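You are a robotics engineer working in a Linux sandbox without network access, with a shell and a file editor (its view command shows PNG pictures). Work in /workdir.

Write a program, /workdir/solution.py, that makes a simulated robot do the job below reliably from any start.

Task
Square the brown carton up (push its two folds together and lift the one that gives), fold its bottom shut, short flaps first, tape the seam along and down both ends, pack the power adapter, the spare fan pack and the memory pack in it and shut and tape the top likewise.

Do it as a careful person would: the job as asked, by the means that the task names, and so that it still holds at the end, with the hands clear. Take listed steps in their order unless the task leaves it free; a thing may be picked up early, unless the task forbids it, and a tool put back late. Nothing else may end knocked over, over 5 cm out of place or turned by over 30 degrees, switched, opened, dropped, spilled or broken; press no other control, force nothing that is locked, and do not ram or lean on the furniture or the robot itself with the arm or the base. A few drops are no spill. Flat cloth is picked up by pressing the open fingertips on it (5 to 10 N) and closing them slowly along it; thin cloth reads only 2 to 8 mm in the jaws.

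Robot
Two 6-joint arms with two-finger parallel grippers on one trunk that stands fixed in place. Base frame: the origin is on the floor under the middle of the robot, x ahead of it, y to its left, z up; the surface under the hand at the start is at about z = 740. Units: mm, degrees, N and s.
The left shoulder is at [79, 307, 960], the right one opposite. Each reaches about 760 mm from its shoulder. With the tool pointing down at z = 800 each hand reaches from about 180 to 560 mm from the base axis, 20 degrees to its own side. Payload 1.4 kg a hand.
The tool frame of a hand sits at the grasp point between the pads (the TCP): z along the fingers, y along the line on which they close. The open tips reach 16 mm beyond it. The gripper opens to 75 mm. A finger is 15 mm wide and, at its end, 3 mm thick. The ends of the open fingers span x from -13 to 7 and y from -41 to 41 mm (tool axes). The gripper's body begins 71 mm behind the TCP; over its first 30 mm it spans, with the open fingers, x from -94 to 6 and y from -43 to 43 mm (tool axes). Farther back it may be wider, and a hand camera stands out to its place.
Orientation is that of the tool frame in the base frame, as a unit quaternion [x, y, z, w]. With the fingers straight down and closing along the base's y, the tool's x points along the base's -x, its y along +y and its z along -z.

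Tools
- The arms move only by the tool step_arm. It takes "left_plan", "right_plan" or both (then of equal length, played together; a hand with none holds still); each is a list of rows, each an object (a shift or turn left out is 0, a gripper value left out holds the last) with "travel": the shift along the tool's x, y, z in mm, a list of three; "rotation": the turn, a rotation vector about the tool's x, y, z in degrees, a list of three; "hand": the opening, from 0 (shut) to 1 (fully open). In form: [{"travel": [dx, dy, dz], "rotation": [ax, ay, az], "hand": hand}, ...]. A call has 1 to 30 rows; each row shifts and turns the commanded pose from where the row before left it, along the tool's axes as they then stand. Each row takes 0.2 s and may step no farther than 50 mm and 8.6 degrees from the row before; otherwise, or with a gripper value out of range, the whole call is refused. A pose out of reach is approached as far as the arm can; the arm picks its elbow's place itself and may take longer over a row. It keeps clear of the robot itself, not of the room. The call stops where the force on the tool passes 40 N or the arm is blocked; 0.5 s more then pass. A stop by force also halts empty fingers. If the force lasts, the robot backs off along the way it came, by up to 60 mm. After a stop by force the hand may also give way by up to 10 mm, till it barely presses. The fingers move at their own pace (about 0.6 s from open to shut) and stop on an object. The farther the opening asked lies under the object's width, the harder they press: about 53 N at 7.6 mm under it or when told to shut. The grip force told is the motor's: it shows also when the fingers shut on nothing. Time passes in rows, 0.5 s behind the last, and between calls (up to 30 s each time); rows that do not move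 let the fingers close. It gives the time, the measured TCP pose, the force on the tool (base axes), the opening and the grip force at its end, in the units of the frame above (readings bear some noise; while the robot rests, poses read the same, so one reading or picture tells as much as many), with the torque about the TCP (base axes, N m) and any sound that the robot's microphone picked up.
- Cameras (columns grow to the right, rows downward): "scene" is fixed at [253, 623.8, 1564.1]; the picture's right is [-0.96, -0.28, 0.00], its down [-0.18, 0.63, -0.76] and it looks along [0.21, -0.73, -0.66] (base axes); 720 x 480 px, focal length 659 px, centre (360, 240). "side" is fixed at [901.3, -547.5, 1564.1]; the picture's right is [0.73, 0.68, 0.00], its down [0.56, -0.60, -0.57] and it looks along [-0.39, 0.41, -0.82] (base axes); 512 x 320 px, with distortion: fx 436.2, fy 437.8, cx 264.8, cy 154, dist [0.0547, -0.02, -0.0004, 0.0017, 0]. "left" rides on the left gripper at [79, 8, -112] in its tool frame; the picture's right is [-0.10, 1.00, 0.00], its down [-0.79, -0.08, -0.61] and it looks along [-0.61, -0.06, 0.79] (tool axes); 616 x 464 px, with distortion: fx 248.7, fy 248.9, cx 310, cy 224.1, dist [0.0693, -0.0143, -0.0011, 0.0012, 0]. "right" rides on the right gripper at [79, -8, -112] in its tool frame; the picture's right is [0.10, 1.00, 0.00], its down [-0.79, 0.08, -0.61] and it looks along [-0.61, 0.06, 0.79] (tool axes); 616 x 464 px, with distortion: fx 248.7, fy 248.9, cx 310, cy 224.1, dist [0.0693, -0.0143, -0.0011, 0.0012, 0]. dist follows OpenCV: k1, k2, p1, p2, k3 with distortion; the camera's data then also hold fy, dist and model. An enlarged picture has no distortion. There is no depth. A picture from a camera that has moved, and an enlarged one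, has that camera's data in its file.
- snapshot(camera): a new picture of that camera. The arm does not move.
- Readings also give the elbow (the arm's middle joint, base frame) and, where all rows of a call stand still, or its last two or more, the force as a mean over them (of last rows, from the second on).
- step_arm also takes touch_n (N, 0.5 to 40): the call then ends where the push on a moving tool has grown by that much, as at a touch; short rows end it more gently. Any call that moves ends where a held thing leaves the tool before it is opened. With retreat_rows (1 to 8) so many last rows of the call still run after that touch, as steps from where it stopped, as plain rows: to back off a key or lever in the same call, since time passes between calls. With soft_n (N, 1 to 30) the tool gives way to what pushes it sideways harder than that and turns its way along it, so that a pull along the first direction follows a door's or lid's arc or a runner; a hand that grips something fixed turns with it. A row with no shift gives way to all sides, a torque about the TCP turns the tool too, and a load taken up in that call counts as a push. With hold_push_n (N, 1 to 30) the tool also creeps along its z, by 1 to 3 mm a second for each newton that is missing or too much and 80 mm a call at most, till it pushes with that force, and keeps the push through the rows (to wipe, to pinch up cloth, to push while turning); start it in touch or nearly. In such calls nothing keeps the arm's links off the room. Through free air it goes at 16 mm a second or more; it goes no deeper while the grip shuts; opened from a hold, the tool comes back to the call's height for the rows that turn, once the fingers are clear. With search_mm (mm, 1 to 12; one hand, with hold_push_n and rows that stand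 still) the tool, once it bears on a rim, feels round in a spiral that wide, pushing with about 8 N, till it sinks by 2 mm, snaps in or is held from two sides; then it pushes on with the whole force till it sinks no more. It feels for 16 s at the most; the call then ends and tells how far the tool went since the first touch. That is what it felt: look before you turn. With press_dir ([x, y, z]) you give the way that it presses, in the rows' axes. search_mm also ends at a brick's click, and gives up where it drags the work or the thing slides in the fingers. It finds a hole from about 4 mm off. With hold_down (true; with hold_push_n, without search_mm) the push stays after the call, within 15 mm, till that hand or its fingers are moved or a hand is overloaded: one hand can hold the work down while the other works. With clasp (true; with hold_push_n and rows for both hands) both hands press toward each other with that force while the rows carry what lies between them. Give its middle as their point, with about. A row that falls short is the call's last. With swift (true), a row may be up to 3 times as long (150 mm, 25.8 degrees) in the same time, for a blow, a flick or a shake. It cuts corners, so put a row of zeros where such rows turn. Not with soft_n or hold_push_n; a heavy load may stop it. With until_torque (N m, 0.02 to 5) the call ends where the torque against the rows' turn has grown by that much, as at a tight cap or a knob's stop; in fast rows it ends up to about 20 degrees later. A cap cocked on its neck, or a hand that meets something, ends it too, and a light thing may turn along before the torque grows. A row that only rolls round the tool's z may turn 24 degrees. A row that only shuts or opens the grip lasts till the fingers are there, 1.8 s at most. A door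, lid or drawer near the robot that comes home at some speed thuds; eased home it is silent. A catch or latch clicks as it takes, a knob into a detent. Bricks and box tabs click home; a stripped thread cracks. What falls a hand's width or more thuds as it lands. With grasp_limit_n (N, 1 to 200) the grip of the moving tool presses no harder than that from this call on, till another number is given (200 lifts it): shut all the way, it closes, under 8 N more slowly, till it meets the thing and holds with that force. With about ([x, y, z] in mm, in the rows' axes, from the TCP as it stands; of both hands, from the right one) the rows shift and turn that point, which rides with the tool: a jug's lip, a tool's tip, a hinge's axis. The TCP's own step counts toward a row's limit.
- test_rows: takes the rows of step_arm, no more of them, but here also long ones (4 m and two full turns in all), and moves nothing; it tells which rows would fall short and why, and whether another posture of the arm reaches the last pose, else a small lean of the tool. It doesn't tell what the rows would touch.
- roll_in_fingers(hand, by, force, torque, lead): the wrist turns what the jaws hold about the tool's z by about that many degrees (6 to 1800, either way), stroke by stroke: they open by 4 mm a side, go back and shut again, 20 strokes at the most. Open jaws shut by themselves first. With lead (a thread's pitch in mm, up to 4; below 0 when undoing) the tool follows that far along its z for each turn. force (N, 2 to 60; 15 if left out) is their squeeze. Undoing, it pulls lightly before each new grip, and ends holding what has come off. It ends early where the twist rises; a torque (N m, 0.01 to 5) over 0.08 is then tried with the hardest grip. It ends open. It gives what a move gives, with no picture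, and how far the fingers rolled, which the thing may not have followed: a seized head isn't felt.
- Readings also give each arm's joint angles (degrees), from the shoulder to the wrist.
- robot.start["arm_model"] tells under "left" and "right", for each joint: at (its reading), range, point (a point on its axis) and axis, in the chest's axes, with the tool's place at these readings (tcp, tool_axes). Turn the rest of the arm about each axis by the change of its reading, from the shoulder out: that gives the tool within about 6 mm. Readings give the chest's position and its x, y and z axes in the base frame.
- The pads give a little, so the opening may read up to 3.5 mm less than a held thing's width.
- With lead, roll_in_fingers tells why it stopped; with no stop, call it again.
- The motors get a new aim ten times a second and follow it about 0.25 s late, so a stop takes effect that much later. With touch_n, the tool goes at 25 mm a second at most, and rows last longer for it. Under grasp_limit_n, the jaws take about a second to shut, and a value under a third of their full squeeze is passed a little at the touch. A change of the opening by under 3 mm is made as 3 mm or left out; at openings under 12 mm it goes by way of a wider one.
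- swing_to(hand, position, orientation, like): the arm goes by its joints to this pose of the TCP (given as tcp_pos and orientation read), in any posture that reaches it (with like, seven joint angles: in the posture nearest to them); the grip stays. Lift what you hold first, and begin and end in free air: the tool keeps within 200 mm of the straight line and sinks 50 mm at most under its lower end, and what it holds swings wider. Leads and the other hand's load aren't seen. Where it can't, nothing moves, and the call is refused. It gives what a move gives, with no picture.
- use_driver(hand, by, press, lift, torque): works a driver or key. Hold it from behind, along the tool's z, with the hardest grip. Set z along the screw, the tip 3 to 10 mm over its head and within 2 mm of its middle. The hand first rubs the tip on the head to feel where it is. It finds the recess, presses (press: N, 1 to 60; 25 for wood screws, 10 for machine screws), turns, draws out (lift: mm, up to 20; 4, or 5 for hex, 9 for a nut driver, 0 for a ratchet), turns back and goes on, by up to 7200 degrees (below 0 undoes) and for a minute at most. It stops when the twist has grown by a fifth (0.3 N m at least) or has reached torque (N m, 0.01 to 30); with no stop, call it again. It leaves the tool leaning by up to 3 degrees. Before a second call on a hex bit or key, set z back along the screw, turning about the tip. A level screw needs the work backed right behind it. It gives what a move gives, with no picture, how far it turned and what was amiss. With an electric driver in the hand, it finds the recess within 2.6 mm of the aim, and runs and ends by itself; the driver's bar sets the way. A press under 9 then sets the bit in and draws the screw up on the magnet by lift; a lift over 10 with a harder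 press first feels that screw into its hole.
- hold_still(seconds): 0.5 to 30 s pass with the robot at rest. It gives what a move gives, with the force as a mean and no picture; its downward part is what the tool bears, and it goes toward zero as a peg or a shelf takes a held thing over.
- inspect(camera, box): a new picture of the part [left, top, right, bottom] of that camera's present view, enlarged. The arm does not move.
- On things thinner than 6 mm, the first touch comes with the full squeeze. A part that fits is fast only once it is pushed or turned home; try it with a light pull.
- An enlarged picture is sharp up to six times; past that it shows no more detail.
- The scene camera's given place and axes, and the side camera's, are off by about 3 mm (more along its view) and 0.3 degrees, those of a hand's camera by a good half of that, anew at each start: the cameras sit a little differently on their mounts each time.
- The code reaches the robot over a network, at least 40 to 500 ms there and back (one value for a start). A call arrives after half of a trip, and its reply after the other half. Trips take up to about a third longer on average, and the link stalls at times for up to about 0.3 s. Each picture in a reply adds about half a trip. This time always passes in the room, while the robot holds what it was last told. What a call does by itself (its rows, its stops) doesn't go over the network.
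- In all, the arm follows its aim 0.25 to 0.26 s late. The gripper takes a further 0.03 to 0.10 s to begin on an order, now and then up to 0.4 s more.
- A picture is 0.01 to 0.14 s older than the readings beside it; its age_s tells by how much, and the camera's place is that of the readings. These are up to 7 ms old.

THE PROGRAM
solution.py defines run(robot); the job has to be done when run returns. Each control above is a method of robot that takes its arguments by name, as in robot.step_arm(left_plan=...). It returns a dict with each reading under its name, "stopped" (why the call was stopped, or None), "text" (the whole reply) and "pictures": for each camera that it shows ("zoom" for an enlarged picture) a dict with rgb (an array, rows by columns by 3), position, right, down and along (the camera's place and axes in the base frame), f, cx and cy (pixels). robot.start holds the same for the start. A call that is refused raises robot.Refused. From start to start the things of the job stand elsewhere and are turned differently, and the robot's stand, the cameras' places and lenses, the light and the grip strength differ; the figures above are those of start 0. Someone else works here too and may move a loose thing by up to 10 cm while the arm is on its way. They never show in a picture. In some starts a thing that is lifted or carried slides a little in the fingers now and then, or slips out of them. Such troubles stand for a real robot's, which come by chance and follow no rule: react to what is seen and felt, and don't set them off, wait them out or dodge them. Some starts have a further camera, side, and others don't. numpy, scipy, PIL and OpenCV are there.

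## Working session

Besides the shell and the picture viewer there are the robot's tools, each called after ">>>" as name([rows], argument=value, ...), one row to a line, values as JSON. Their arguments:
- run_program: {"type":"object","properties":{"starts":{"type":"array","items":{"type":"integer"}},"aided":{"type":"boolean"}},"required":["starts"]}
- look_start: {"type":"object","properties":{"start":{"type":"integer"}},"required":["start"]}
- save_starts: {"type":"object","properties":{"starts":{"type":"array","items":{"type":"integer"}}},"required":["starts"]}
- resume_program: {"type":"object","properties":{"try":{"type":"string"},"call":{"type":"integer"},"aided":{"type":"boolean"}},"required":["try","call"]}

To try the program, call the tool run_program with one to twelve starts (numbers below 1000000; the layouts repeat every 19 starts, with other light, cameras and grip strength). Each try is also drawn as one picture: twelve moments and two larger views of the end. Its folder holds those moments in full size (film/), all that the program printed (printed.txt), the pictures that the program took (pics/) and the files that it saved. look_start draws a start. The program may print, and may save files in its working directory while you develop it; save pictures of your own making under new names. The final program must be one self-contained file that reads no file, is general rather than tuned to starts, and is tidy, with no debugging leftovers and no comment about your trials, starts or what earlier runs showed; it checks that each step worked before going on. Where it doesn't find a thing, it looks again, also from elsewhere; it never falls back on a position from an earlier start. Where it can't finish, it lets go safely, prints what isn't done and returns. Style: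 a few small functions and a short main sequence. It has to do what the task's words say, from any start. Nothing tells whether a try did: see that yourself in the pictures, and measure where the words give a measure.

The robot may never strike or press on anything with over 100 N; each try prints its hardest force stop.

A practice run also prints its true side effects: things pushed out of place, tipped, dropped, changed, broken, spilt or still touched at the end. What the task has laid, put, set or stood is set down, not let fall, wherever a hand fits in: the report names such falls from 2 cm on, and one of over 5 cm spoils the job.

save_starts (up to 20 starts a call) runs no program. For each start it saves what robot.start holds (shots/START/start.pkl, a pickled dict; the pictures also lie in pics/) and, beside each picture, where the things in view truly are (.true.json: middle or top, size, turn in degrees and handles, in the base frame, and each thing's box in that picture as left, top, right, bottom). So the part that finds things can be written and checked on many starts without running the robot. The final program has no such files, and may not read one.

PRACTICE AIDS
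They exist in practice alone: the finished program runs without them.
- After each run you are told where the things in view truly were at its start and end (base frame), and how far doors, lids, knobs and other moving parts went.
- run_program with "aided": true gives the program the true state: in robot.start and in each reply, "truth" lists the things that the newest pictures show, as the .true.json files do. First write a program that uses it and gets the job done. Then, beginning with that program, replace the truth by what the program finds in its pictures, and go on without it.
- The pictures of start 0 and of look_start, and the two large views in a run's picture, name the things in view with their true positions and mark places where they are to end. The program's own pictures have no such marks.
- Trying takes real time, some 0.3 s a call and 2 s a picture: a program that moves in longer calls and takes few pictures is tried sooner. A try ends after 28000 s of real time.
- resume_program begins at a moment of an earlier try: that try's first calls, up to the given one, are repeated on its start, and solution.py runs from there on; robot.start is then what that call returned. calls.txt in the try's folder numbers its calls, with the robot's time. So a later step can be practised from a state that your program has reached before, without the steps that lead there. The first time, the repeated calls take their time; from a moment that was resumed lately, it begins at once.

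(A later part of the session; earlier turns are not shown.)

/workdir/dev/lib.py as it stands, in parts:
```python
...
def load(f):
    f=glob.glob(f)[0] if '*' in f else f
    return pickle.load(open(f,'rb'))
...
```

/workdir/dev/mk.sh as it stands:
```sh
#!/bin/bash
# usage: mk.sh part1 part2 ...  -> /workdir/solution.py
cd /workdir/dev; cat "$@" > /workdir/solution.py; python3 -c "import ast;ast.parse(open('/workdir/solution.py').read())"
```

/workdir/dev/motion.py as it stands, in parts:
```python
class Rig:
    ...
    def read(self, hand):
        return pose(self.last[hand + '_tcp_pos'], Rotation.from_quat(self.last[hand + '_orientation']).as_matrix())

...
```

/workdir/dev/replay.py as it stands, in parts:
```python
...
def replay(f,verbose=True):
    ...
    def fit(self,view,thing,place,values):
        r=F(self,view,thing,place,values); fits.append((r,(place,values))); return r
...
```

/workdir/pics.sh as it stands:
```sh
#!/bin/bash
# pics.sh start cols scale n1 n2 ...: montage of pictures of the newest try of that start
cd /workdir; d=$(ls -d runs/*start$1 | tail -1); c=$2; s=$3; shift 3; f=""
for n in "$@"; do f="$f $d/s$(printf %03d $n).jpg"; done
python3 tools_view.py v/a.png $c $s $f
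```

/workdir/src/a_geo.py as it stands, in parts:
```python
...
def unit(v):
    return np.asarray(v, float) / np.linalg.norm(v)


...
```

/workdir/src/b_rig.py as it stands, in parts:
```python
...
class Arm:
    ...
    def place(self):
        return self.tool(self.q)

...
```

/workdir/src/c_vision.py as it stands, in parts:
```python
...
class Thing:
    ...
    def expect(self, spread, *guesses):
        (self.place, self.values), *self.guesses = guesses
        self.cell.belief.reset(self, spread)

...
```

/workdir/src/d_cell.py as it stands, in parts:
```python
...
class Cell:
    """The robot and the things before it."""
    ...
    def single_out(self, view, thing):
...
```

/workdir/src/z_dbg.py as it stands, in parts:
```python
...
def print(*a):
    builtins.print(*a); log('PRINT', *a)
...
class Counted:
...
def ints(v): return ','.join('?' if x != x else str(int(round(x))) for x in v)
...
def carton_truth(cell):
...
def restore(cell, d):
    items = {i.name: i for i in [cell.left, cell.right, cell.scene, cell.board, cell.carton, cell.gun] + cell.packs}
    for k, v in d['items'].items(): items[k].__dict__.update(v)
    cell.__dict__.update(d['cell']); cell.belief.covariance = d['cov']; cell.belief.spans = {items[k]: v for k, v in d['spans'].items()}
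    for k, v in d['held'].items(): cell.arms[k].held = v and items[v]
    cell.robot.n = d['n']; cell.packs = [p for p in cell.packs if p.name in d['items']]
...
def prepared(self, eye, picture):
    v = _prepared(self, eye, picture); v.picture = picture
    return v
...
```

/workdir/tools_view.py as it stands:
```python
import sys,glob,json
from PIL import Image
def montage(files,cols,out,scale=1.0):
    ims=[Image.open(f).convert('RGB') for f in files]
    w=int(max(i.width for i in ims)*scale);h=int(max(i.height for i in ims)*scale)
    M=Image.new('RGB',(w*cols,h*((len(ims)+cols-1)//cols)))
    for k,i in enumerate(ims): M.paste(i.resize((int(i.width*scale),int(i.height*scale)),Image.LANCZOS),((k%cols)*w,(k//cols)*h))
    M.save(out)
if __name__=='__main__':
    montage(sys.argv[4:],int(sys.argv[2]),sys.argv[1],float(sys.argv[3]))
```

```bash
cd /workdir && cat dev/lib.py | head -20; python3 dev/replay.py 092_start105 118; cp v/a.png v/b1.png; python3 dev/replay.py 092_start102 44 45;  cp v/a.png v/b2.png; python3 dev/replay.py 092_start111 65;  cp v/a.png v/b3.png; ./pics.sh 105 2 1 118 123; cp v/a.png v/b1.png; ./pics.sh 102 2 1 44 45; cp v/a.png v/b2.png; python3 tools_view.py v/a.png 1 1 v/b1.png v/b2.png
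```

```text
import glob
for _f in sorted(glob.glob('/workdir/src/[a-x]_*.py')): exec(compile(open(_f).read(),_f,'exec'))
import pickle,json,time
from PIL import Image
np.set_printoptions(precision=1, suppress=True, linewidth=220)
def load(f):
    f=glob.glob(f)[0] if '*' in f else f
    return pickle.load(open(f,'rb'))
def save(im,f='/workdir/v/a.png'): Image.fromarray(np.asarray(im).astype(np.uint8)).save(f)
def sheet(ims,cols=3,scale=1,f='/workdir/v/a.png'):
    ims=[cv2.resize(i,(int(616*scale),int(464*scale)),interpolation=cv2.INTER_AREA) for i in ims]
    ims+=[0*ims[0]]*(-len(ims)%cols); save(np.vstack([np.hstack(ims[k:k+cols]) for k in range(0,len(ims),cols)]),f)
def things(s):
    d={}
    for k in (s%19,s%19+19):
        for f in glob.glob(f'/workdir/shots/{k}/pics/*.true.json'):
            for t in json.load(open(f))['things']: d.setdefault(t['name'],t)
    return d
class Fake:
    def __init__(s,start): s.start=start
s118 carton [(np.float64(0.8), 56), (np.float64(0.8), 56), (np.float64(0.8), 57), (np.float64(0.8), 57), (np.float64(0.8), 57), (np.float64(0.79), 57), (np.float64(0.77), 54), (np.float64(0.93), 54), (np.float64(0.93), 54)] 3.4 at [ 427.5 -117.   795.6] [-1. 92. 85. 50. 50. 90. 90. 88. 88.]
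s044 carton [(np.float64(0.55), 39), (np.float64(0.56), 39), (np.float64(0.56), 39), (np.float64(0.56), 39), (np.float64(0.56), 39), (np.float64(0.56), 39), (np.float64(0.49), 34), (np.float64(0.49), 34), (np.float64(0.49), 34), (np.float64(0.32), 30), (np.float64(0.39), 36), (np.float64(0.36), 33), (np.float64(0.38), 32), (np.float64(0.31), 29), (np.float64(0.39), 36), (np.float64(0.38), 34), (np.float64(0.38), 32), (np.float64(0.33), 31), (np.float64(0.39), 36), (np.float64(0.38), 35), (np.float64(0.38), 32), (np.float64(0.33), 31), (np.float64(0.39), 36), (np.float64(0.38), 35), (np.float64(0.38), 32), (np.float64(0.32), 30), (np.float64(0.39), 36), (np.float64(0.38), 32), (np.float64(0.38), 33), (np.float64(0.32), 30), (np.float64(0.39), 36), (np.float64(0.38), 32), (np.float64(0.38), 33), (np.float64(0.92), 60), (np.float64(0.39), 36), (np.float64(0.95), 61), (np.float64(0.32), 32), (np.float64(0.36), 29), (np.float64(0.32), 25), (np.float64(0.34), 30), (np.float64(0.92), 60), (np.float64(0.92), 60), (np.float64(0.37), 30), (np.float64(0.32), 25), (np.float64(0.34), 30)] 6.0 at [ 449.9 -144.   869. ] [13. 92. 85. 50.  0. -1. -0.  1.  0.]
s045 carton [(np.float64(0.83), 113), (np.float64(0.27), 33), (np.float64(0.41), 48), (np.float64(0.81), 109), (np.float64(0.2), 34), (np.float64(0.45), 63), (np.float64(0.27), 34), (np.float64(0.19), 32), (np.float64(0.16), 32), (np.float64(0.39), 68), (np.float64(0.42), 71), (np.float64(0.41), 71), (np.float64(0.33), 58), (np.float64(0.32), 57), (np.float64(0.31), 56), (np.float64(0.33), 59)] 7.3 at [ 448.6 -135.3  869. ] [ 7. 92. 85. 50.  5. -2. -0.  1.  1.]
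s065 carton [(np.float64(0.88), 163), (np.float64(0.82), 156), (np.float64(0.82), 156), (np.float64(0.88), 163), (np.float64(0.91), 170), (np.float64(0.92), 172), (np.float64(0.92), 171), (np.float64(0.81), 116), (np.float64(0.87), 117)] 3.4 at [487.4 -80.5 868.7] [ 3. 92.  2. -0. -0. -0. -1. -0.  1.]
```

View /workdir/v/a.png

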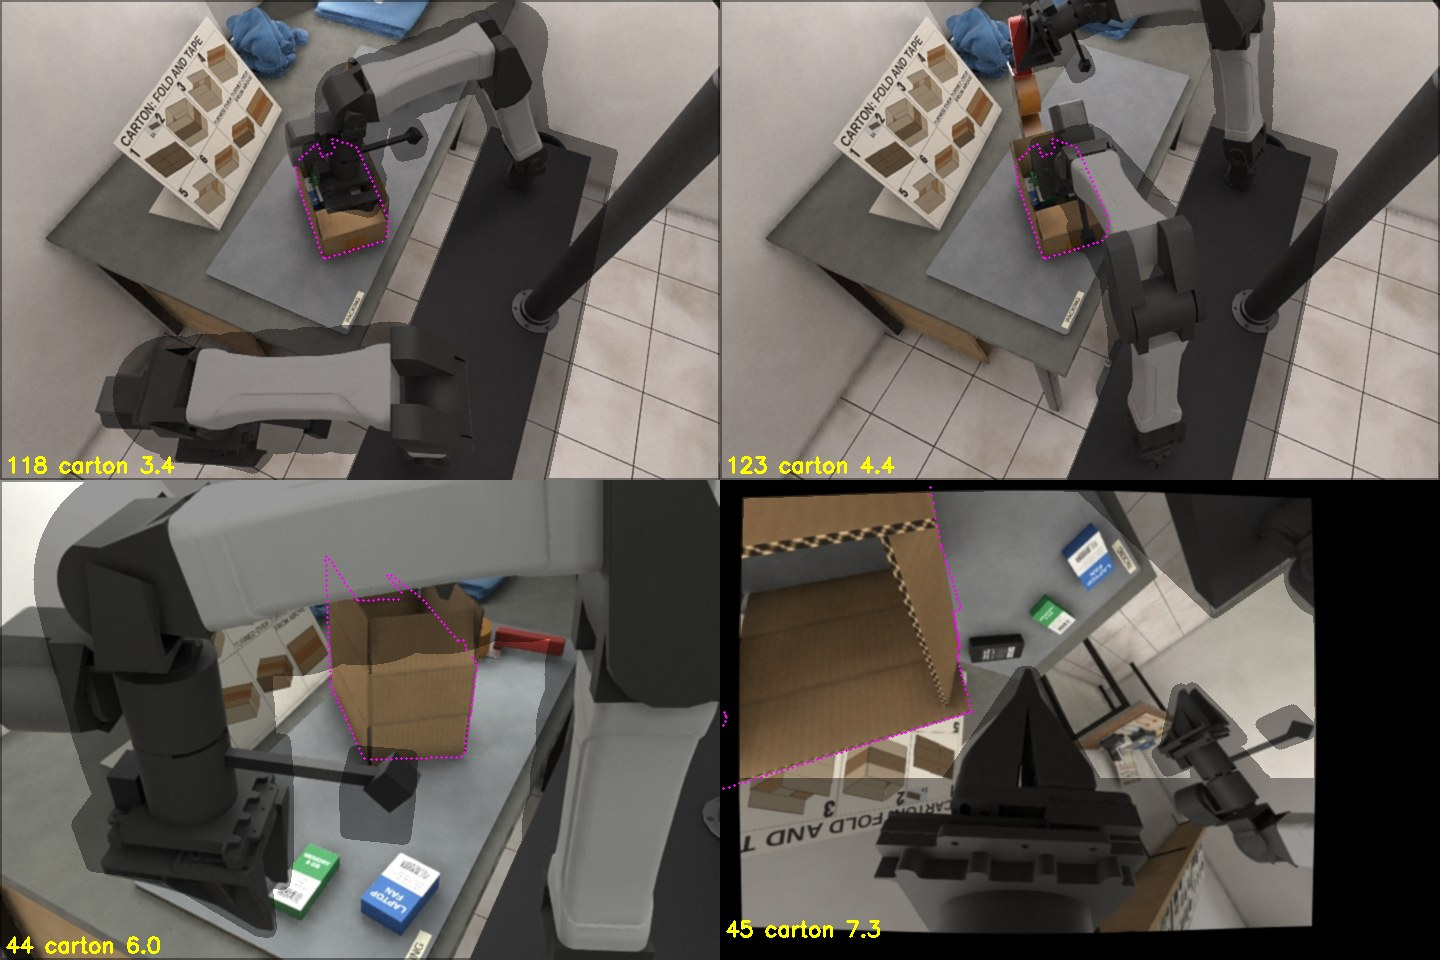

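```bash
cd /workdir && cat > dev/t35.py <<'EOF'
"""how well a look_over view tells the long flaps' state"""
import sys; args=sys.argv[1:]; sys.argv=['x']
exec(open('/workdir/dev/replay.py').read().split("if __name__")[0])
import re
ST=((0,0,0,0),(92,42,0,0),(92,85,50,0),(92,85,0,50),(92,85,50,50),(90,90,90,90))
def one(f):
    d=load(f); st=d['state']
    if d['thing']!='carton' or d['eye']!='left' or len(d['args'])<2: return
    c=Cell(Counted(type('R',(),dict(start=st['cell']['last'],Refused=None)))); restore(c,st); C=c.carton
    if C.lies or c.left.held: return
    v=c.prepared(c.left,d['picture']); dirn=unit(C.place[:3,3]-v.place[:3,3])
    if dirn@unit((0.5,-0.6,-1))<0.96 or np.linalg.norm(C.place[:3,3]-v.place[:3,3])<345: return
    t=carton_truth(c)
    c.single_out(v,C); C.expect(np.r_[10,10,0.7,0.6,0.6,5,3,np.full(4,10.0),np.full(4,2.0)],(C.place,C.values))
    fits=[c.belief.fit(v,C,C.place,np.r_[C.values[0],s,C.values[5:]]) for s in ST]
    return f'{f[14:-4]} B {ints(C.values[1:5])} T {ints(t[1][1:5]) if t else ""} | '+' '.join(f'{x.share**3*x.count:.0f}' for x in fits)
if __name__=='__main__':
    import multiprocessing as mp
    with mp.Pool(2) as p:
        for r in p.imap(one,sorted(sum([glob.glob(f'/workdir/runs/{a}*/s[0-9][0-9][0-9].pkl') for a in args],[])),8):
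            if r: print(r,flush=True)
EOF
OMP_NUM_THREADS=1 python3 dev/t35.py 091 092_start10[0134] 090_start7[12] 089_start5 2>&1 | cut -c1-110 | awk 'NR%1==0' | head -90
```

```text
089_start57/s069 B 0,0,-1,0 T 0,0,0,-1 | 89 68 6 8 1 2
089_start57/s070 B 0,0,0,-1 T 0,0,0,-1 | 166 101 41 48 12 18
089_start57/s083 B 93,45,-1,-1 T 93,45,-1,-1 | 37 107 13 8 2 3
089_start57/s102 B 90,90,86,90 T 93,90,90,90 | 9 19 12 27 15 97
089_start57/s113 B 0,2,-1,1 T 0,0,1,-1 | 79 48 9 7 0 0
089_start57/s145 B 92,42,0,-1 T 94,41,1,-1 | 29 52 6 3 1 2
089_start58/s052 B 0,0,-1,0 T 0,0,0,0 | 104 68 14 13 2 4
089_start58/s053 B 0,0,1,0 T 0,0,0,0 | 111 43 9 4 0 0
089_start58/s066 B 92,40,-1,-1 T 92,40,-1,-2 | 71 155 47 16 8 6
089_start58/s083 B 90,90,90,90 T 92,90,90,90 | 5 11 15 20 28 82
089_start58/s094 B -2,1,-1,0 T 0,0,1,-1 | 68 56 7 2 0 1
089_start58/s095 B -2,0,1,-1 T 0,0,1,-1 | 103 67 14 5 1 1
089_start58/s126 B 92,42,0,-2 T 92,42,1,-2 | 19 80 8 2 0 1
089_start58/s134 B 90,85,52,49 T 92,88,52,49 | 12 10 25 24 73 48
089_start58/s156 B 90,90,90,90 T 92,88,52,53 | 18 11 52 56 152 72
089_start58/s160 B 90,85,51,53 T 92,88,52,53 | 4 4 47 35 148 61
090_start71/s043 B 0,1,-1,0 T 0,0,0,-1 | 86 80 12 8 2 4
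090_start71/s044 B -1,2,0,-1 T 0,0,0,-1 | 77 49 8 5 0 1
090_start71/s057 B 93,43,-2,-1 T 95,42,-1,-1 | 30 103 18 10 3 4
090_start71/s084 B 90,90,87,90 T 94,90,90,90 | 6 21 17 33 39 109
090_start71/s095 B -1,2,0,0 T 0,0,1,-1 | 50 23 4 4 1 2
090_start71/s096 B -1,2,2,-1 T 0,0,1,-1 | 110 45 12 43 7 15
090_start71/s127 B 92,42,0,-1 T 90,44,1,-1 | 19 72 9 2 1 1
090_start72/s047 B 0,0,-1,0 T 0,0,0,-1 | 91 70 10 14 2 4
090_start72/s048 B 0,0,0,-1 T 0,0,0,-1 | 78 36 3 7 0 0
090_start72/s061 B 92,45,-2,-1 T 92,45,-2,-2 | 77 136 45 18 8 7
090_start72/s076 B 90,90,90,90 T 92,90,90,90 | 9 19 20 21 25 64
090_start72/s078 B 90,90,89,86 T 92,90,90,90 | 6 14 19 11 22 79
090_start72/s079 B 90,90,89,87 T 92,90,90,90 | 9 17 20 21 27 70
090_start72/s088 B -1,1,0,1 T 0,0,1,-1 | 56 52 4 4 1 1
090_start72/s120 B 92,42,-1,0 T 96,43,1,-1 | 29 85 12 21 9 14
090_start72/s137 B 90,85,52,50 T 96,87,52,50 | 2 1 37 37 94 57
091_start47/s051 B -1,1,-1,0 T 0,0,0,-1 | 99 86 8 8 1 3
091_start47/s052 B -1,0,-1,-1 T 0,0,0,-1 | 162 100 45 45 11 15
091_start47/s067 B 90,46,2,-2 T 92,47,0,-1 | 29 92 14 9 4 5
091_start47/s084 B 90,90,87,89 T 92,90,90,90 | 12 33 34 40 39 114
091_start47/s093 B -2,2,0,0 T 0,0,1,-2 | 72 67 6 8 1 2
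091_start47/s094 B -1,1,1,-1 T 0,0,1,-2 | 114 51 11 52 10 17
091_start47/s103 B 0,1,2,-2 T 0,0,1,-2 | 64 22 10 7 1 2
091_start47/s140 B 92,42,0,-1 T 91,43,0,-1 | 28 106 13 5 1 2
091_start73/s047 B 0,0,-1,0 T 0,0,0,-1 | 114 95 15 10 2 3
091_start73/s048 B 0,0,0,-1 T 0,0,0,-1 | 74 37 8 7 1 1
091_start73/s062 B 24,0,-2,-1 T 23,0,-2,-1 | 60 90 41 14 4 0
091_start73/s071 B 92,40,-2,-1 T 102,41,-1,-1 | 32 106 16 8 4 6
091_start73/s087 B 90,90,87,90 T 94,90,90,90 | 7 9 12 17 29 81
091_start73/s099 B 90,90,87,89 T 94,90,90,90 | 8 24 30 39 47 117
091_start73/s108 B -1,2,0,1 T 0,0,1,0 | 72 52 8 7 1 2
091_start73/s109 B -1,1,1,0 T 0,0,1,0 | 92 45 16 33 11 15
091_start73/s142 B 92,42,-1,1 T 92,46,1,0 | 27 95 24 2 2 6
091_start74/s043 B -1,0,0,0 T 0,0,0,-1 | 105 94 13 16 2 3
091_start74/s044 B -1,0,0,-1 T 0,0,0,-1 | 86 41 3 9 0 0
091_start74/s059 B 94,43,-2,-1 T 93,43,-1,-2 | 38 129 12 14 3 4
091_start74/s076 B 90,90,88,88 T 93,90,90,90 | 12 16 25 27 41 85
091_start74/s087 B 0,2,0,0 T 0,0,1,-1 | 61 59 5 8 1 2
091_start74/s122 B 92,42,-1,-1 T 95,42,1,-2 | 28 79 10 5 2 2
091_start74/s135 B 90,90,86,87 T 94,90,90,90 | 0 0 0 2 1 23
091_start75/s046 B -1,0,-1,-1 T 0,0,0,-1 | 99 71 14 15 2 4
091_start75/s047 B -1,0,1,-1 T 0,0,0,-1 | 61 38 7 8 1 1
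091_start75/s062 B 95,43,-2,-1 T 94,44,-1,-1 | 41 117 23 12 4 5
091_start75/s073 B 90,85,54,49 T 94,87,53,48 | 7 25 50 112 158 91
091_start75/s092 B 90,90,88,91 T 94,90,90,90 | 4 15 21 11 21 82
091_start75/s101 B -1,2,-1,1 T 0,0,1,-1 | 54 24 9 4 2 2
091_start75/s102 B -1,2,1,-1 T 0,0,1,-1 | 93 52 15 27 6 9
091_start75/s109 B 0,4,1,0 T 0,0,0,-1 | 124 31 2 11 1 2
091_start75/s113 B -1,0,0,-1 T 0,0,0,-1 | 34 8 5 2 1 2
091_start75/s143 B 92,42,-1,0 T 93,41,0,-1 | 21 52 6 3 1 1
091_start76/s056 B -1,1,-1,0 T 0,0,0,-2 | 83 46 7 8 1 2
091_start76/s057 B -1,0,0,-2 T 0,0,0,-2 | 159 102 43 47 12 17
091_start76/s071 B 22,0,-3,0 T 22,0,-2,-2 | 65 34 12 10 3 5
091_start76/s084 B 96,45,-1,-2 T 95,44,-1,-2 | 33 104 15 12 3 4
091_start76/s100 B 90,90,90,90 T 95,90,90,90 | 8 12 21 15 25 66
091_start76/s101 B 90,90,90,87 T 95,90,90,90 | 13 18 28 29 32 87
091_start76/s112 B -1,1,0,0 T 0,0,1,-1 | 63 28 5 6 1 2
091_start76/s113 B -1,1,1,-1 T 0,0,1,-1 | 119 42 10 43 10 16
091_start76/s148 B 92,44,0,-1 T 90,42,1,-1 | 19 65 7 3 1 2
091_start77/s059 B 0,1,-1,0 T 0,0,0,-1 | 90 63 13 12 2 4
091_start77/s060 B 0,0,0,-1 T 0,0,0,-1 | 147 65 24 23 7 6
091_start77/s075 B 95,42,-2,-2 T 94,43,-2,-2 | 76 169 45 19 7 4
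091_start77/s092 B 90,90,88,90 T 94,90,90,90 | 4 22 8 15 23 82
091_start77/s103 B -2,1,-1,1 T 0,0,1,-1 | 63 41 6 2 1 2
091_start77/s104 B -2,-1,3,-1 T 0,0,1,-1 | 84 56 13 4 1 1
091_start77/s108 B 0,-2,2,0 T 0,0,1,-1 | 45 14 7 2 1 1
091_start77/s109 B 0,-2,2,-1 T 0,0,1,-1 | 61 40 7 6 0 0
091_start77/s142 B 92,42,0,-1 T 96,43,1,-1 | 19 63 8 2 1 1
091_start77/s155 B 90,90,86,88 T 95,90,90,90 | 0 0 1 0 0 0
092_start100/s057 B 0,0,0,0 T  | 105 40 16 15 2 4
092_start100/s058 B 0,0,1,-1 T  | 86 59 15 8 1 1
092_start100/s073 B 98,43,-2,0 T  | 55 154 34 18 6 7
092_start100/s090 B 90,90,84,88 T  | 3 5 10 25 34 143
092_start100/s101 B -2,1,-1,0 T  | 58 33 10 2 1 1
```

```bash
cd /workdir && ls && wc -l src/*.py && cat src/g_flaps.py && cat mk.sh
```

```text
dev
ed.py
last.sh
log.sh
mk.sh
pics
pics.sh
rep.sh
rr.sh
runs
shots
solution.py
src
start0
tools_view.py
v
  212 src/a_geo.py
  212 src/b_rig.py
  390 src/c_vision.py
  135 src/d_cell.py
  158 src/e_look.py
  136 src/f_square.py
   69 src/f_turn.py
  108 src/g_flaps.py
  201 src/h_pack.py
  200 src/i_tape.py
   59 src/j_main.py
  146 src/z_dbg.py
 2026 total


# ---------------------------------------------------------------- shutting the flaps

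STAGES = ((0, 0, 0, 0), (30, 0, 0, 0), (92, 0, 0, 0), (92, 42, 0, 0), (92, 85, 50, 0), (92, 85, 50, 50), (90, 90, 90, 90))


def at(arm, R, point, force=(0, 0, 0)):
    """As touch, in the carton's frame."""
    carton = arm.cell.carton
    return touch(arm, carton.place, R, point + X * point[1] * sin(carton.values[0]), force)


def expect_flaps(carton, *choices):
    """The angles of the upper flaps are near one of these sets, else as they were, else at any stage of their folding."""
    guesses = [(carton.place, np.r_[carton.values[0], flaps, carton.values[5:]]) for flaps in (*choices, carton.values[1:5], *STAGES)]
    carton.expect(np.r_[6, 6, 0.7, 0.6, 0.6, 3, 3, np.full(4, 10.0), np.full(4, 2.0)], *guesses)


def wedge(arm, R, out, fold, along, slope=41, inset=22, lean=22):
    """The aim that holds a flap at an angle by a steep push on its edge, which does not shift the light carton.

    out is the way that the flap's wall faces; slope is that of the finger's flank, inset how far the tip lies past the edge."""
    hinge, spring = (111.75 * out + 41.5 * Z, 240) if out[0] else (76.7 * out + 45.5 * Z, 420)
    flank, lean = max(fold, slope), np.clip(90 - fold, 0, lean)
    point = hinge + 76 * (Z * cos(fold) - out * sin(fold)) + along * np.abs(np.cross(out, Z))
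    point += inset * (out * sin(flank) - Z * cos(flank)) + 4 * (out * cos(flank) + Z * sin(flank))
    force = spring * np.clip(0.4 + fold / 25, 0, 1) / ((76 if fold < slope else 76 - inset) * max(sin(fold + lean), 0.3))
    return at(arm, R, point, -force * (out * sin(lean) + Z * cos(lean)))


def fold_short(cell, out):
    arm, R = cell.right, aim(0.47 * out + (0, -0.05, -1), Y)
    approach(cell.carton, 0, lambda: {arm: at(arm, R, 130 * out + (0, 15, 165))})
    arm.move(at(arm, R, 132 * out + (0, 15, 105)), step=15)
    arm.move(*[wedge(arm, R, out, fold, 15) for fold in np.arange(0, 91, 7.5)], step=8)
    arm.move(wedge(arm, R, out, 70, 15), at(arm, R, 100 * out + (0, 15, 100)), at(arm, R, 105 * out + (0, 15, 160)), step=15)


def crease_left_flap(cell):
    """Push the left flap down into the carton and pinch it against its wall, so that it springs back no further than level."""
    arm, carton, R = cell.right, cell.carton, aim(-Z, Y)
    entry = 164 - 76 * sin(min(carton.values[1], 32))

    def jaws(x, z, force=0):
        return at(arm, R, (x, 22, z), (0, 0, -force))
    approach(carton, 75, lambda: {arm: jaws(entry, 160)})
    arm.move(jaws(entry, 100), step=15)
    arm.move(jaws(120, 88), jaws(102, 72, 2), jaws(98, 58, 3), jaws(96, 45, 4), jaws(96, 25, 4), step=8)
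    if apply(inv(carton.place), arm.tip)[2] < 36:
        arm.move(jaws(96, 5, 4), step=8)
        for width in (45, 10):
            arm.move(*[jaws(116 - width / 2, 3, 4)] * 4, step=4, width=width, grasp_limit_n=30)
        arm.move(*[jaws(96, 10)] * 3, step=8, width=75)
        expect_flaps(carton, (92, *carton.values[2:5]))
    arm.move(jaws(96, 50), jaws(100, 155), step=12)


def fold_long(cell, out):
    """The left finger folds a long flap down and stays on it. Returns the poses by which it leaves."""
    arm, R = cell.left, aim(0.45 * out + (-0.8, 0, -0.42), -Z)
    folds = [wedge(arm, R, out, fold, 55, 58, 20, 16) for fold in np.arange(0, 91, 7.5)]
    arm.go(at(arm, R, 97 * out + (65, 0, 165)), 0)
    arm.move(at(arm, R, 99 * out + (55, 0, 125)), step=15)
    arm.move(*folds, step=8)
    return folds[8], at(arm, R, 50 * out + (55, 0, 115)), at(arm, R, 40 * out + (100, 0, 155))


def fold_long_flaps(cell):
    """While the left finger folds each long flap, the right one holds down the flap that was folded before it."""
    left, right, carton, R = cell.left, cell.right, cell.carton, aim((0, -0.3, -1), Y)
    look_over(cell)
    approach(carton, 0, lambda: {right: at(right, R, (-95, -22, 160))})
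    right.move(at(right, R, (-95, -22, 110)), step=15)
    right.move(*[wedge(right, R, -X, fold, -22, 0, 18) for fold in (40, 60, 80, 95)], step=8)
    leaving = fold_long(cell, Y)
    expect_flaps(carton, (90, 85, 50, 50), (90, 85, 50, carton.values[4]))
    right.move(at(right, R, (-60, -22, 70)), at(right, R, (-60, 25, 70)), wedge(right, R, Y, 90, -60, 0, 24), step=10)
    left.move(*leaving, step=10)
    left.move(*fold_long(cell, -Y), step=10)
    right.move(at(right, R, (-60, 38, 75)), at(right, R, (-60, 50, 150)), step=10)


def shut_flaps(cell):
    """Fold the short flaps, then the long ones over them. These stay ajar till they are taped.

    A short flap jams in a skewed carton, but squares it as it springs back."""
    carton = cell.carton
    rest(cell.left)
    expect_flaps(carton)
    for turn in range(12):
        if not glance(carton, cell.scene, cell.right):
            find(cell.right, carton, 380, (0.3, 0.8, -1))
        skew, left, right, *long = carton.values[:5]
        if min(long) > 38:
            return
        recentre(cell)
        if left < 15 or left < 60 and abs(skew) > 3.5 + turn:
            fold_short(cell, X)
            expect_flaps(carton, (30, right, *long))
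        elif left < 80:
            crease_left_flap(cell)
        elif right < 28:
            fold_short(cell, -X)
            expect_flaps(carton, (left, 42, *long))
        else:
            fold_long_flaps(cell)
    raise Trouble('the flaps do not stay folded')
#!/bin/bash
# mk.sh [extra.py]: final program, or with the debug part and an extra file
cd /workdir/src; cat [a-x]_*.py > /workdir/solution.py
if [ -n "$1" ]; then cat z_dbg.py /workdir/dev/$1 >> /workdir/solution.py; fi
python3 -c "import ast;ast.parse(open('/workdir/solution.py').read())"
```

```bash
cd /workdir && cat src/a_geo.py src/b_rig.py
```

```text
"""Squares a flat carton up, shuts and tapes its bottom, packs three things in it, and shuts and tapes its top.

Lengths are in mm, angles in degrees, forces in N. A pose is a 4 x 4 matrix in the base frame.
The carton's frame has X along the seam toward the robot's left, Y toward the front wall and Z toward the flaps in work.
"""
import collections
import contextlib
import heapq
import itertools
import math
import re

import cv2
import numpy as np
from scipy.spatial.distance import cdist
from scipy.spatial.transform import Rotation


class Trouble(Exception):
    """A step did not work."""


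# ---------------------------------------------------------------- geometry

X, Y, Z = np.eye(3)
CORNERS = np.array(list(itertools.product((-1.0, 1.0), repeat=3)))


def sin(degrees):
    return np.sin(np.radians(degrees))


def cos(degrees):
    return np.cos(np.radians(degrees))


def angle(y, x):
    return np.degrees(np.arctan2(y, x))


def unit(v):
    return np.asarray(v, float) / np.linalg.norm(v)


def rot(axis, degrees):
    """Rotation about an axis; a stack of them for an array of angles."""
    K = np.cross(np.eye(3), unit(axis))
    a = np.asarray(degrees, float)[..., None, None]
    return np.eye(3) + sin(a) * K + (1 - cos(a)) * (K @ K)


def rotvec(R):
    return Rotation.from_matrix(R).as_rotvec(degrees=True)


def from_rotvec(v):
    return Rotation.from_rotvec(np.array(v, float), degrees=True).as_matrix()


def pose(p=(0, 0, 0), R=np.eye(3)):
    T = np.zeros(np.broadcast_shapes(np.shape(p)[:-1], R.shape[:-2]) + (4, 4))
    T[..., :3, :3], T[..., :3, 3], T[..., 3, 3] = R, p, 1
    return T


def flat_pose(x, y, z, yaw):
    return pose(np.stack(np.broadcast_arrays(x, y, z), -1), rot(Z, yaw))


def heading(T):
    return angle(T[1, 0], T[0, 0])


def raised(T, height):
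    return pose((0, 0, height)) @ T


def backed(T, distance):
    """A tool pose, drawn back along the fingers."""
    return T @ pose((0, 0, -distance))


def inv(T):
    return np.linalg.inv(T)


def apply(T, points):
    points = np.asarray(points, float)
    if points.ndim == 1:
        return T[..., :3, :3] @ points + T[..., :3, 3]
    return points @ np.swapaxes(T[..., :3, :3], -1, -2) + T[..., None, :3, 3]


def between(A, B, t):
    return pose(A[:3, 3] + t * (B[:3, 3] - A[:3, 3]), A[:3, :3] @ from_rotvec(t * rotvec(A[:3, :3].T @ B[:3, :3])))


def nudged(T, change):
    """T, shifted by change[:3] and turned about its own origin by change[3:6]."""
    return pose(T[:3, 3] + change[:3], from_rotvec(change[3:6]) @ T[:3, :3])


def nudge_between(A, B):
    return np.r_[B[:3, 3] - A[:3, 3], rotvec(B[:3, :3] @ A[:3, :3].T)]


def aim(z, x):
    """Tool axes with the fingers along z and the camera's side as near to x as may be."""
    z = unit(z)
    x = unit(np.asarray(x, float) - z * np.dot(x, z))
    return np.column_stack([x, np.cross(z, x), z])


def tip_at(p, R):
    """Tool pose that puts the finger tips at p."""
    return backed(pose(p, R), 16)


def block(low, high):
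    return np.where(CORNERS < 0, low, high).astype(float)


def drum(x, y, radius, low, high, sides=24):
    a = np.arange(sides) * 360 / sides
    return np.array([(x + radius * cos(b), y + radius * sin(b), z) for b in a for z in (low, high)])


def box_around(T, points):
    """The box with the axes of T that holds these points of T's frame: its pose and half its size."""
    low, high = np.min(points, 0), np.max(points, 0)
    return T @ pose((low + high) / 2), (high - low) / 2


def box_gap(points, box):
    """Distance of points from a box, below zero inside it."""
    d = np.abs(apply(inv(box[0]), points)) - box[1]
    return np.linalg.norm(np.maximum(d, 0), axis=-1) + np.minimum(d.max(-1), 0)


# ---------------------------------------------------------------- the arms

SIDE = {'left': 1.0, 'right': -1.0}
OTHER = {'left': 'right', 'right': 'left'}
LIMITS = np.array([[-148, 173], [-88, 118], [24, 175], [-88, 88], [2, 178], [-118, 118]], float)
STIFFNESS = np.array([80e3, 80e3, 80e3, 10e3, 10e3, 10e3])
LEVERS = np.array([7, 7, 6, 4, 3, 2])
NUDGES = np.array(list(itertools.product(range(-60, 61, 5), range(-60, 61, 5), range(-60, 61, 10))))
DOWN = aim(-Z, -X)
BEAM = block((-130, -480, 780), (160, 480, 850))
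POLE = block((-110, -45, 780), (-15, 45, 1700))


def mount(hand):
    return np.array([60, 300 * SIDE[hand], 960])


def link_frames(hand, q):
    """Frames of the arm's links, from the shoulder to the tool, at joint angles q."""
    s, q = -SIDE[hand], np.moveaxis(q, -1, 0)
    T, frames = pose(mount(hand), rot(Z, s * q[0])), []
    for shift, axis, turn in (((20, 0, 0), Y, q[1]), ((0, 0, 264), Y, q[2]), ((-60, 0, 245), Y, q[3]),
                              ((0, 0, 74), X, s * (q[4] - 90)), ((0, 0, 35.3), Z, s * q[5]), ((44, 0, 131), Z, 0)):
        T = T @ pose(shift, rot(axis, turn))
        frames.append(T)
    return frames


def joints_for(hand, T):
    """Elbow-up joint angles for tool poses. Beyond the arm's length the elbow's angle falls below its limit."""
    s = -SIDE[hand]
    w = np.moveaxis(apply(T, (-44, 0, -166.3)) - mount(hand), -1, 0)
    yaw = angle(w[1], w[0])
    R = rot(Z, -yaw) @ T[..., :3, :3]
    swing = -np.degrees(np.arcsin(np.clip(R[..., 1, 2], -1, 1)))
    pitch = (angle(R[..., 0, 2], R[..., 2, 2]) + 45) % 360 - 45
    r, z = np.hypot(w[0], w[1]) - 20 - 74 * sin(pitch), w[2] - 74 * cos(pitch)
    upper, fore = 264.0, math.hypot(60, 245)
    reach = (r * r + z * z - upper ** 2 - fore ** 2) / (2 * upper * fore)
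    bend = np.degrees(np.arccos(np.clip(reach, -1, 1))) - 100 * np.maximum(reach - 1, 0)
    shoulder = angle(r, z) - angle(fore * sin(bend), upper + fore * cos(bend))
    elbow = bend + angle(60, 245)
    return np.stack([s * yaw, shoulder, elbow, pitch - shoulder - elbow, s * swing + 90, s * angle(R[..., 1, 0], R[..., 1, 1])], -1)


def joint_margin(q):
    return np.minimum(q - LIMITS[:, 0], LIMITS[:, 1] - q).min(-1)


def joint_torques(hand, q, point, force, torque=0.0):
    """Torques (N mm) at the joints from a force at a point of the tool."""
    s, f = -SIDE[hand], link_frames(hand, q)
    axes = [s * Z, f[0][:3, 1], f[1][:3, 1], f[2][:3, 1], s * f[3][:3, 0], s * f[4][:3, 2]]
    origins = [mount(hand)] + [T[:3, 3] for T in f[:5]]
    return np.array([a @ (np.cross(point - o, force) + torque) for a, o in zip(axes, origins)])


def hand_parts(hand, width):
    """Corners of the convex parts of a hand in its tool frame: the fingers, the body and the camera."""
    w = width / 2
    finger = np.array([(-4, w, 16), (4, w, 16), (-4, w + 3, 16), (4, w + 3, 16), (-16, w, -5), (-16, w + 6, -5), (6, w + 8, -5),
                       (-45, w + 8, -30), (6, w + 15, -30), (-84, w, -64), (-84, w + 12, -64), (6, w, -64), (6, w + 26, -62)])
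    camera = np.array([79, 8 * SIDE[hand], -112]) + 17 * CORNERS
    return [finger, finger * (1, -1, 1), block((-94, -48, -101), (6, 48, -66)), camera]


def arm_balls(hand, q, width, load=np.zeros((0, 3))):
    """Middles and radii of balls that cover the arm from the elbow on, with what the hand holds."""
    f = link_frames(hand, q)
    skin = np.vstack(hand_parts(hand, width) + [load, [(-44, y, z) for y in (-48, 48) for z in (-66, -101)], [(-94, 0, -85), (35, 0, -120)]])
    groups = ((f[5], skin, 0), (f[5], [(-44, 0, -125), (-44, 0, -165)], 38), (f[2], [(0, 0, 74), (0, 0, 37), (0, 0, 0)], 48),
              (f[1], [(-60, 0, z) for z in range(0, 220, 50)], 42))
    return np.concatenate([apply(T, p) for T, p, _ in groups], -2), np.concatenate([[r] * len(p) for _, p, r in groups])


# ---------------------------------------------------------------- moving

class Arm:
    """One arm. Its poses are true ones: the errors of its readings, as far as the pictures have shown them, are taken off.

    The errors are the offsets of its joints (6), the lean (2) and shift (3) of its foot, and the seat of its camera (6)."""

    SPREAD = (0.6, 0.7, 0.6, 2.5, 1.2, 2.5, 0.4, 0.5, 3, 3, 3, 1.5, 1.5, 1.5, 0.2, 0.2, 0.2)
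    PLAY = np.r_[0.15, 0.15, 0.15, 0.3, 0.3, 0.6, np.zeros(11)]

    def __init__(self, cell, name):
        self.cell, self.name = cell, name
        self.errors = np.r_[0, 1.0, 0.4, 0, 0, 0, 0, -1.1, np.zeros(9)]
        self.foot = self.foot_for(self.errors)
        self.held, self.hold, self.source, self.pressing = None, None, None, False
        self.was_told(self.reading)

    def foot_for(self, errors):
        home, lean = pose((340, 280 * SIDE[self.name], 960), DOWN), pose(R=from_rotvec((errors[6], errors[7], 0)))
        bent = lean @ link_frames(self.name, joints_for(self.name, home) + errors[:6])[-1]
        return pose(errors[8:11] + home[:3, 3] - bent[:3, 3]) @ lean

    def correct(self, change):
        self.errors = self.errors + change
        self.foot = self.foot_for(self.errors)

    def camera(self, given, errors):
        """True pose of the hand's camera, from the one given with its picture."""
        tool = self.foot_for(errors) @ link_frames(self.name, self.q + errors[:6])[-1]
        return tool @ nudged(inv(self.reading) @ given, errors[11:])

    def joints(self, T):
        return joints_for(self.name, inv(self.foot) @ T) - self.errors[:6]

    def tool(self, q):
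        return self.foot @ link_frames(self.name, q + self.errors[:6])[-1]

    @property
    def reading(self):
        last = self.cell.last
        return pose(last[self.name + '_tcp_pos'], Rotation.from_quat(last[self.name + '_orientation']).as_matrix())

    @property
    def q(self):
        return joints_for(self.name, self.reading)

    @property
    def place(self):
        return self.tool(self.q)

    @property
    def aim(self):
        return self.tool(self.order)

    @property
    def tip(self):
        return apply(self.place, (0, 0, 16))

    @property
    def width(self):
        return self.cell.last[self.name + '_gripper_width']

    @property
    def force(self):
        return np.array(self.cell.last[self.name + '_wrist_force'])

    @property
    def other(self):
        return self.cell.arms[OTHER[self.name]]

    def give(self, q, force, point):
        """How far the soft joints give way to a force at a point of the tool."""
        at = apply(link_frames(self.name, q)[-1], point)
        return np.degrees(joint_torques(self.name, q, at, np.asarray(force, float)) / STIFFNESS)

    def sag(self, q):
        if self.held is None:
            return np.zeros(6)
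        return self.give(q, -self.held.weight * Z, apply(inv(self.hold), self.held.middle))

    def pushing(self, T, force, point=(0, 0, 0)):
        """The aim with which the tool, held up at T, pushes with this force."""
        q = self.joints(T)
        return self.tool(q + self.give(q, force, point))

    def was_told(self, T):
        """Note the aim that the robot has for this arm, in terms of its readings."""
        q = joints_for(self.name, T)
        self.sent, self.order = T, q + self.sag(q)

    def aims(self, path):
        """The poses to tell the robot for a path of joint angles, beginning with the one that it has."""
        return np.array([self.sent] + [link_frames(self.name, q - self.sag(q))[-1] for q in path])

    def move(self, *poses, width=None, **options):
        self.cell.move({self: poses}, widths={self: width}, **options)

    def stay(self, rows=3, width=None, **options):
        self.cell.play({self: np.tile(self.order, (rows, 1))}, {self: width}, **options)

    def go(self, T, width=None):
        """Go to T by a free way."""
        self.cell.play({self: paced(self, route(self, self.joints(T)))}, {self: width})

    def hold_down(self, force):
        self.pressing = True
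        self.stay(15, hold_push_n=force, press_dir=(self.reading[:3, :3].T @ -Z).tolist(), hold_down=True)

    def lift_off(self, *poses):
        """Leave a hold_down. The robot has shifted the aim by itself; the force tells by how much."""
        wrench = np.r_[self.force, 1000 * np.array(self.cell.last[self.name + '_torque'])]
        bend = np.degrees(joint_torques(self.name, self.q, self.reading[:3, 3], wrench[:3], wrench[3:]) / STIFFNESS)
        self.was_told(link_frames(self.name, self.q - bend)[-1])
        self.pressing = False
        self.move(*poses)
        self.was_told(self.reading)

    def carry(self, thing, hold=None):
        """Take up a load, or none. What the robot was told stays as it is, so that the next move eases the weight on or off."""
        self.held, self.hold = thing, hold
        self.was_told(self.sent)

    def lose_hold(self):
        """What the hand held has slipped out. It is believed to lie below, till it is looked for."""
        thing = self.held
        thing.fall(self.place @ inv(self.hold))
        thing.fallen = True
        self.carry(None)
        raise Trouble(f'the {thing.name} slipped out of the {self.name} hand')

    def balls(self, q, width=None):
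        load = np.zeros((0, 3)) if self.held is None else apply(inv(self.hold), self.held.skin())
        middles, radii = arm_balls(self.name, q + self.errors[:6], self.width if width is None else width, load)
        return apply(self.foot, middles), radii

    def clearance(self, q, width=None, boxes=None):
        """Least distance from things, from the other arm and from its own upper arm, at these joint angles."""
        middles, radii = self.balls(q, width)
        others, their_radii = self.other.balls(self.other.q)
        gaps = [box_gap(middles, box) for box in (self.cell.obstacles() if boxes is None else boxes)]
        gaps.append((cdist(middles.reshape(-1, 3), others) - their_radii - 15).min(1).reshape(middles.shape[:-1]))
        for name, angles, top, radius in ((self.name, q, 150, 52), (self.other.name, self.other.q, 250, 72)):
            upper = apply(link_frames(name, angles)[0], [(0, 0, z) for z in range(-50, top + 1, 50)])
            gaps.append(np.linalg.norm(middles[..., None, :] - upper[..., None, :, :], axis=-1).min(-1) - radius)
        return (np.min(gaps, 0) - radii).min(-1)

    def eased(self, T, point=(0, 0, 16), margin=12.0):
        """T, turned about a point of the tool as little as the reach asks."""
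        if joint_margin(self.joints(T)) >= margin:
            return T
        choices = pose(apply(T, point), from_rotvec(NUDGES) @ T[:3, :3]) @ pose(-np.asarray(point, float))
        return choices[np.argmin(np.linalg.norm(NUDGES, axis=1) + 10 * np.maximum(margin - joint_margin(self.joints(choices)), 0))]


def route(arm, goal):
    """Corners of a way through the joint angles that keeps clear of things; an A* search that tests its edges late."""
    ends = np.array([arm.order, goal])
    lifted = [backed(raised(T, up), back) for T in arm.tool(ends) for up, back in ((60, 0), (130, 0), (0, 70), (70, 70))]
    dice = arm.cell.dice
    spots = ends[0] + dice.random((500, 1)) * (goal - ends[0]) + dice.normal(size=(500, 6)) * (20, 25, 30, 30, 25, 30)
    spots = np.vstack([arm.joints(np.array(lifted)), spots])
    spots = spots[joint_margin(spots) > 3]
    boxes = arm.cell.obstacles()
    spots = np.vstack([ends, spots[arm.clearance(spots, boxes=boxes) > 30][:70]])
    length, end_gaps = cdist(spots * LEVERS, spots * LEVERS), arm.clearance(ends, boxes=boxes)

    def lack(a, b):
        q = np.linspace(spots[a], spots[b], int(length[a, b] / 15) + 2)
        needed = np.minimum(28, (end_gaps - 2 + 0.15 * cdist(q * LEVERS, ends * LEVERS)).min(1))
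        return np.maximum(needed - arm.clearance(q, boxes=boxes), 0).max()

    queue, done = [(0.0, 0.0, (0,), True)], set()
    while True:
        _, cost, way, tested = heapq.heappop(queue)
        if way[-1] in done:
            continue
        if not tested:
            cost += 40 * lack(*way[-2:])
            heapq.heappush(queue, (cost + length[way[-1], 1], cost, way, True))
        elif way[-1] != 1:
            done.add(way[-1])
            for k, leg in enumerate(length[way[-1]] + 20):
                heapq.heappush(queue, (cost + leg + length[k, 1], cost + leg, way + (k,), False))
        elif max(map(lack, way, way[1:])) > 20:
            raise Trouble(f'the {arm.name} hand has no free way')
        else:
            return spots[list(way)]


def paced(arm, corners):
    """Joint angles, row by row, along a way, with a short halt at each corner."""
    path = []
    for a, b in zip(corners, corners[1:]):
        share = np.linspace(0, 1, 40)
        T = arm.tool(a + share[:, None] * (b - a))
        rows = np.r_[0, np.cumsum(rows_between(T[:-1], T[1:], *((32, 7) if arm.held is None else (20, 4.5))))]
        path += [a + s * (b - a) for s in np.interp(np.linspace(0, rows[-1], int(rows[-1]) + 2)[1:], rows, share)] + [b]


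def rows_between(A, B, step, turn):
    gap = inv(A) @ B
    return np.maximum(np.linalg.norm(gap[..., :3, 3], axis=-1) / step, np.linalg.norm(rotvec(gap[..., :3, :3]), axis=-1) / turn)


def plan_for(aims, width):
    rows = [{'travel': step[:3, 3].tolist(), 'rotation': rotvec(step[:3, :3]).tolist()} for step in inv(aims[:-1]) @ aims[1:]]
    if width is not None:
        rows[0]['hand'] = float(np.clip(width / 75, 0, 1))
    return rows
```

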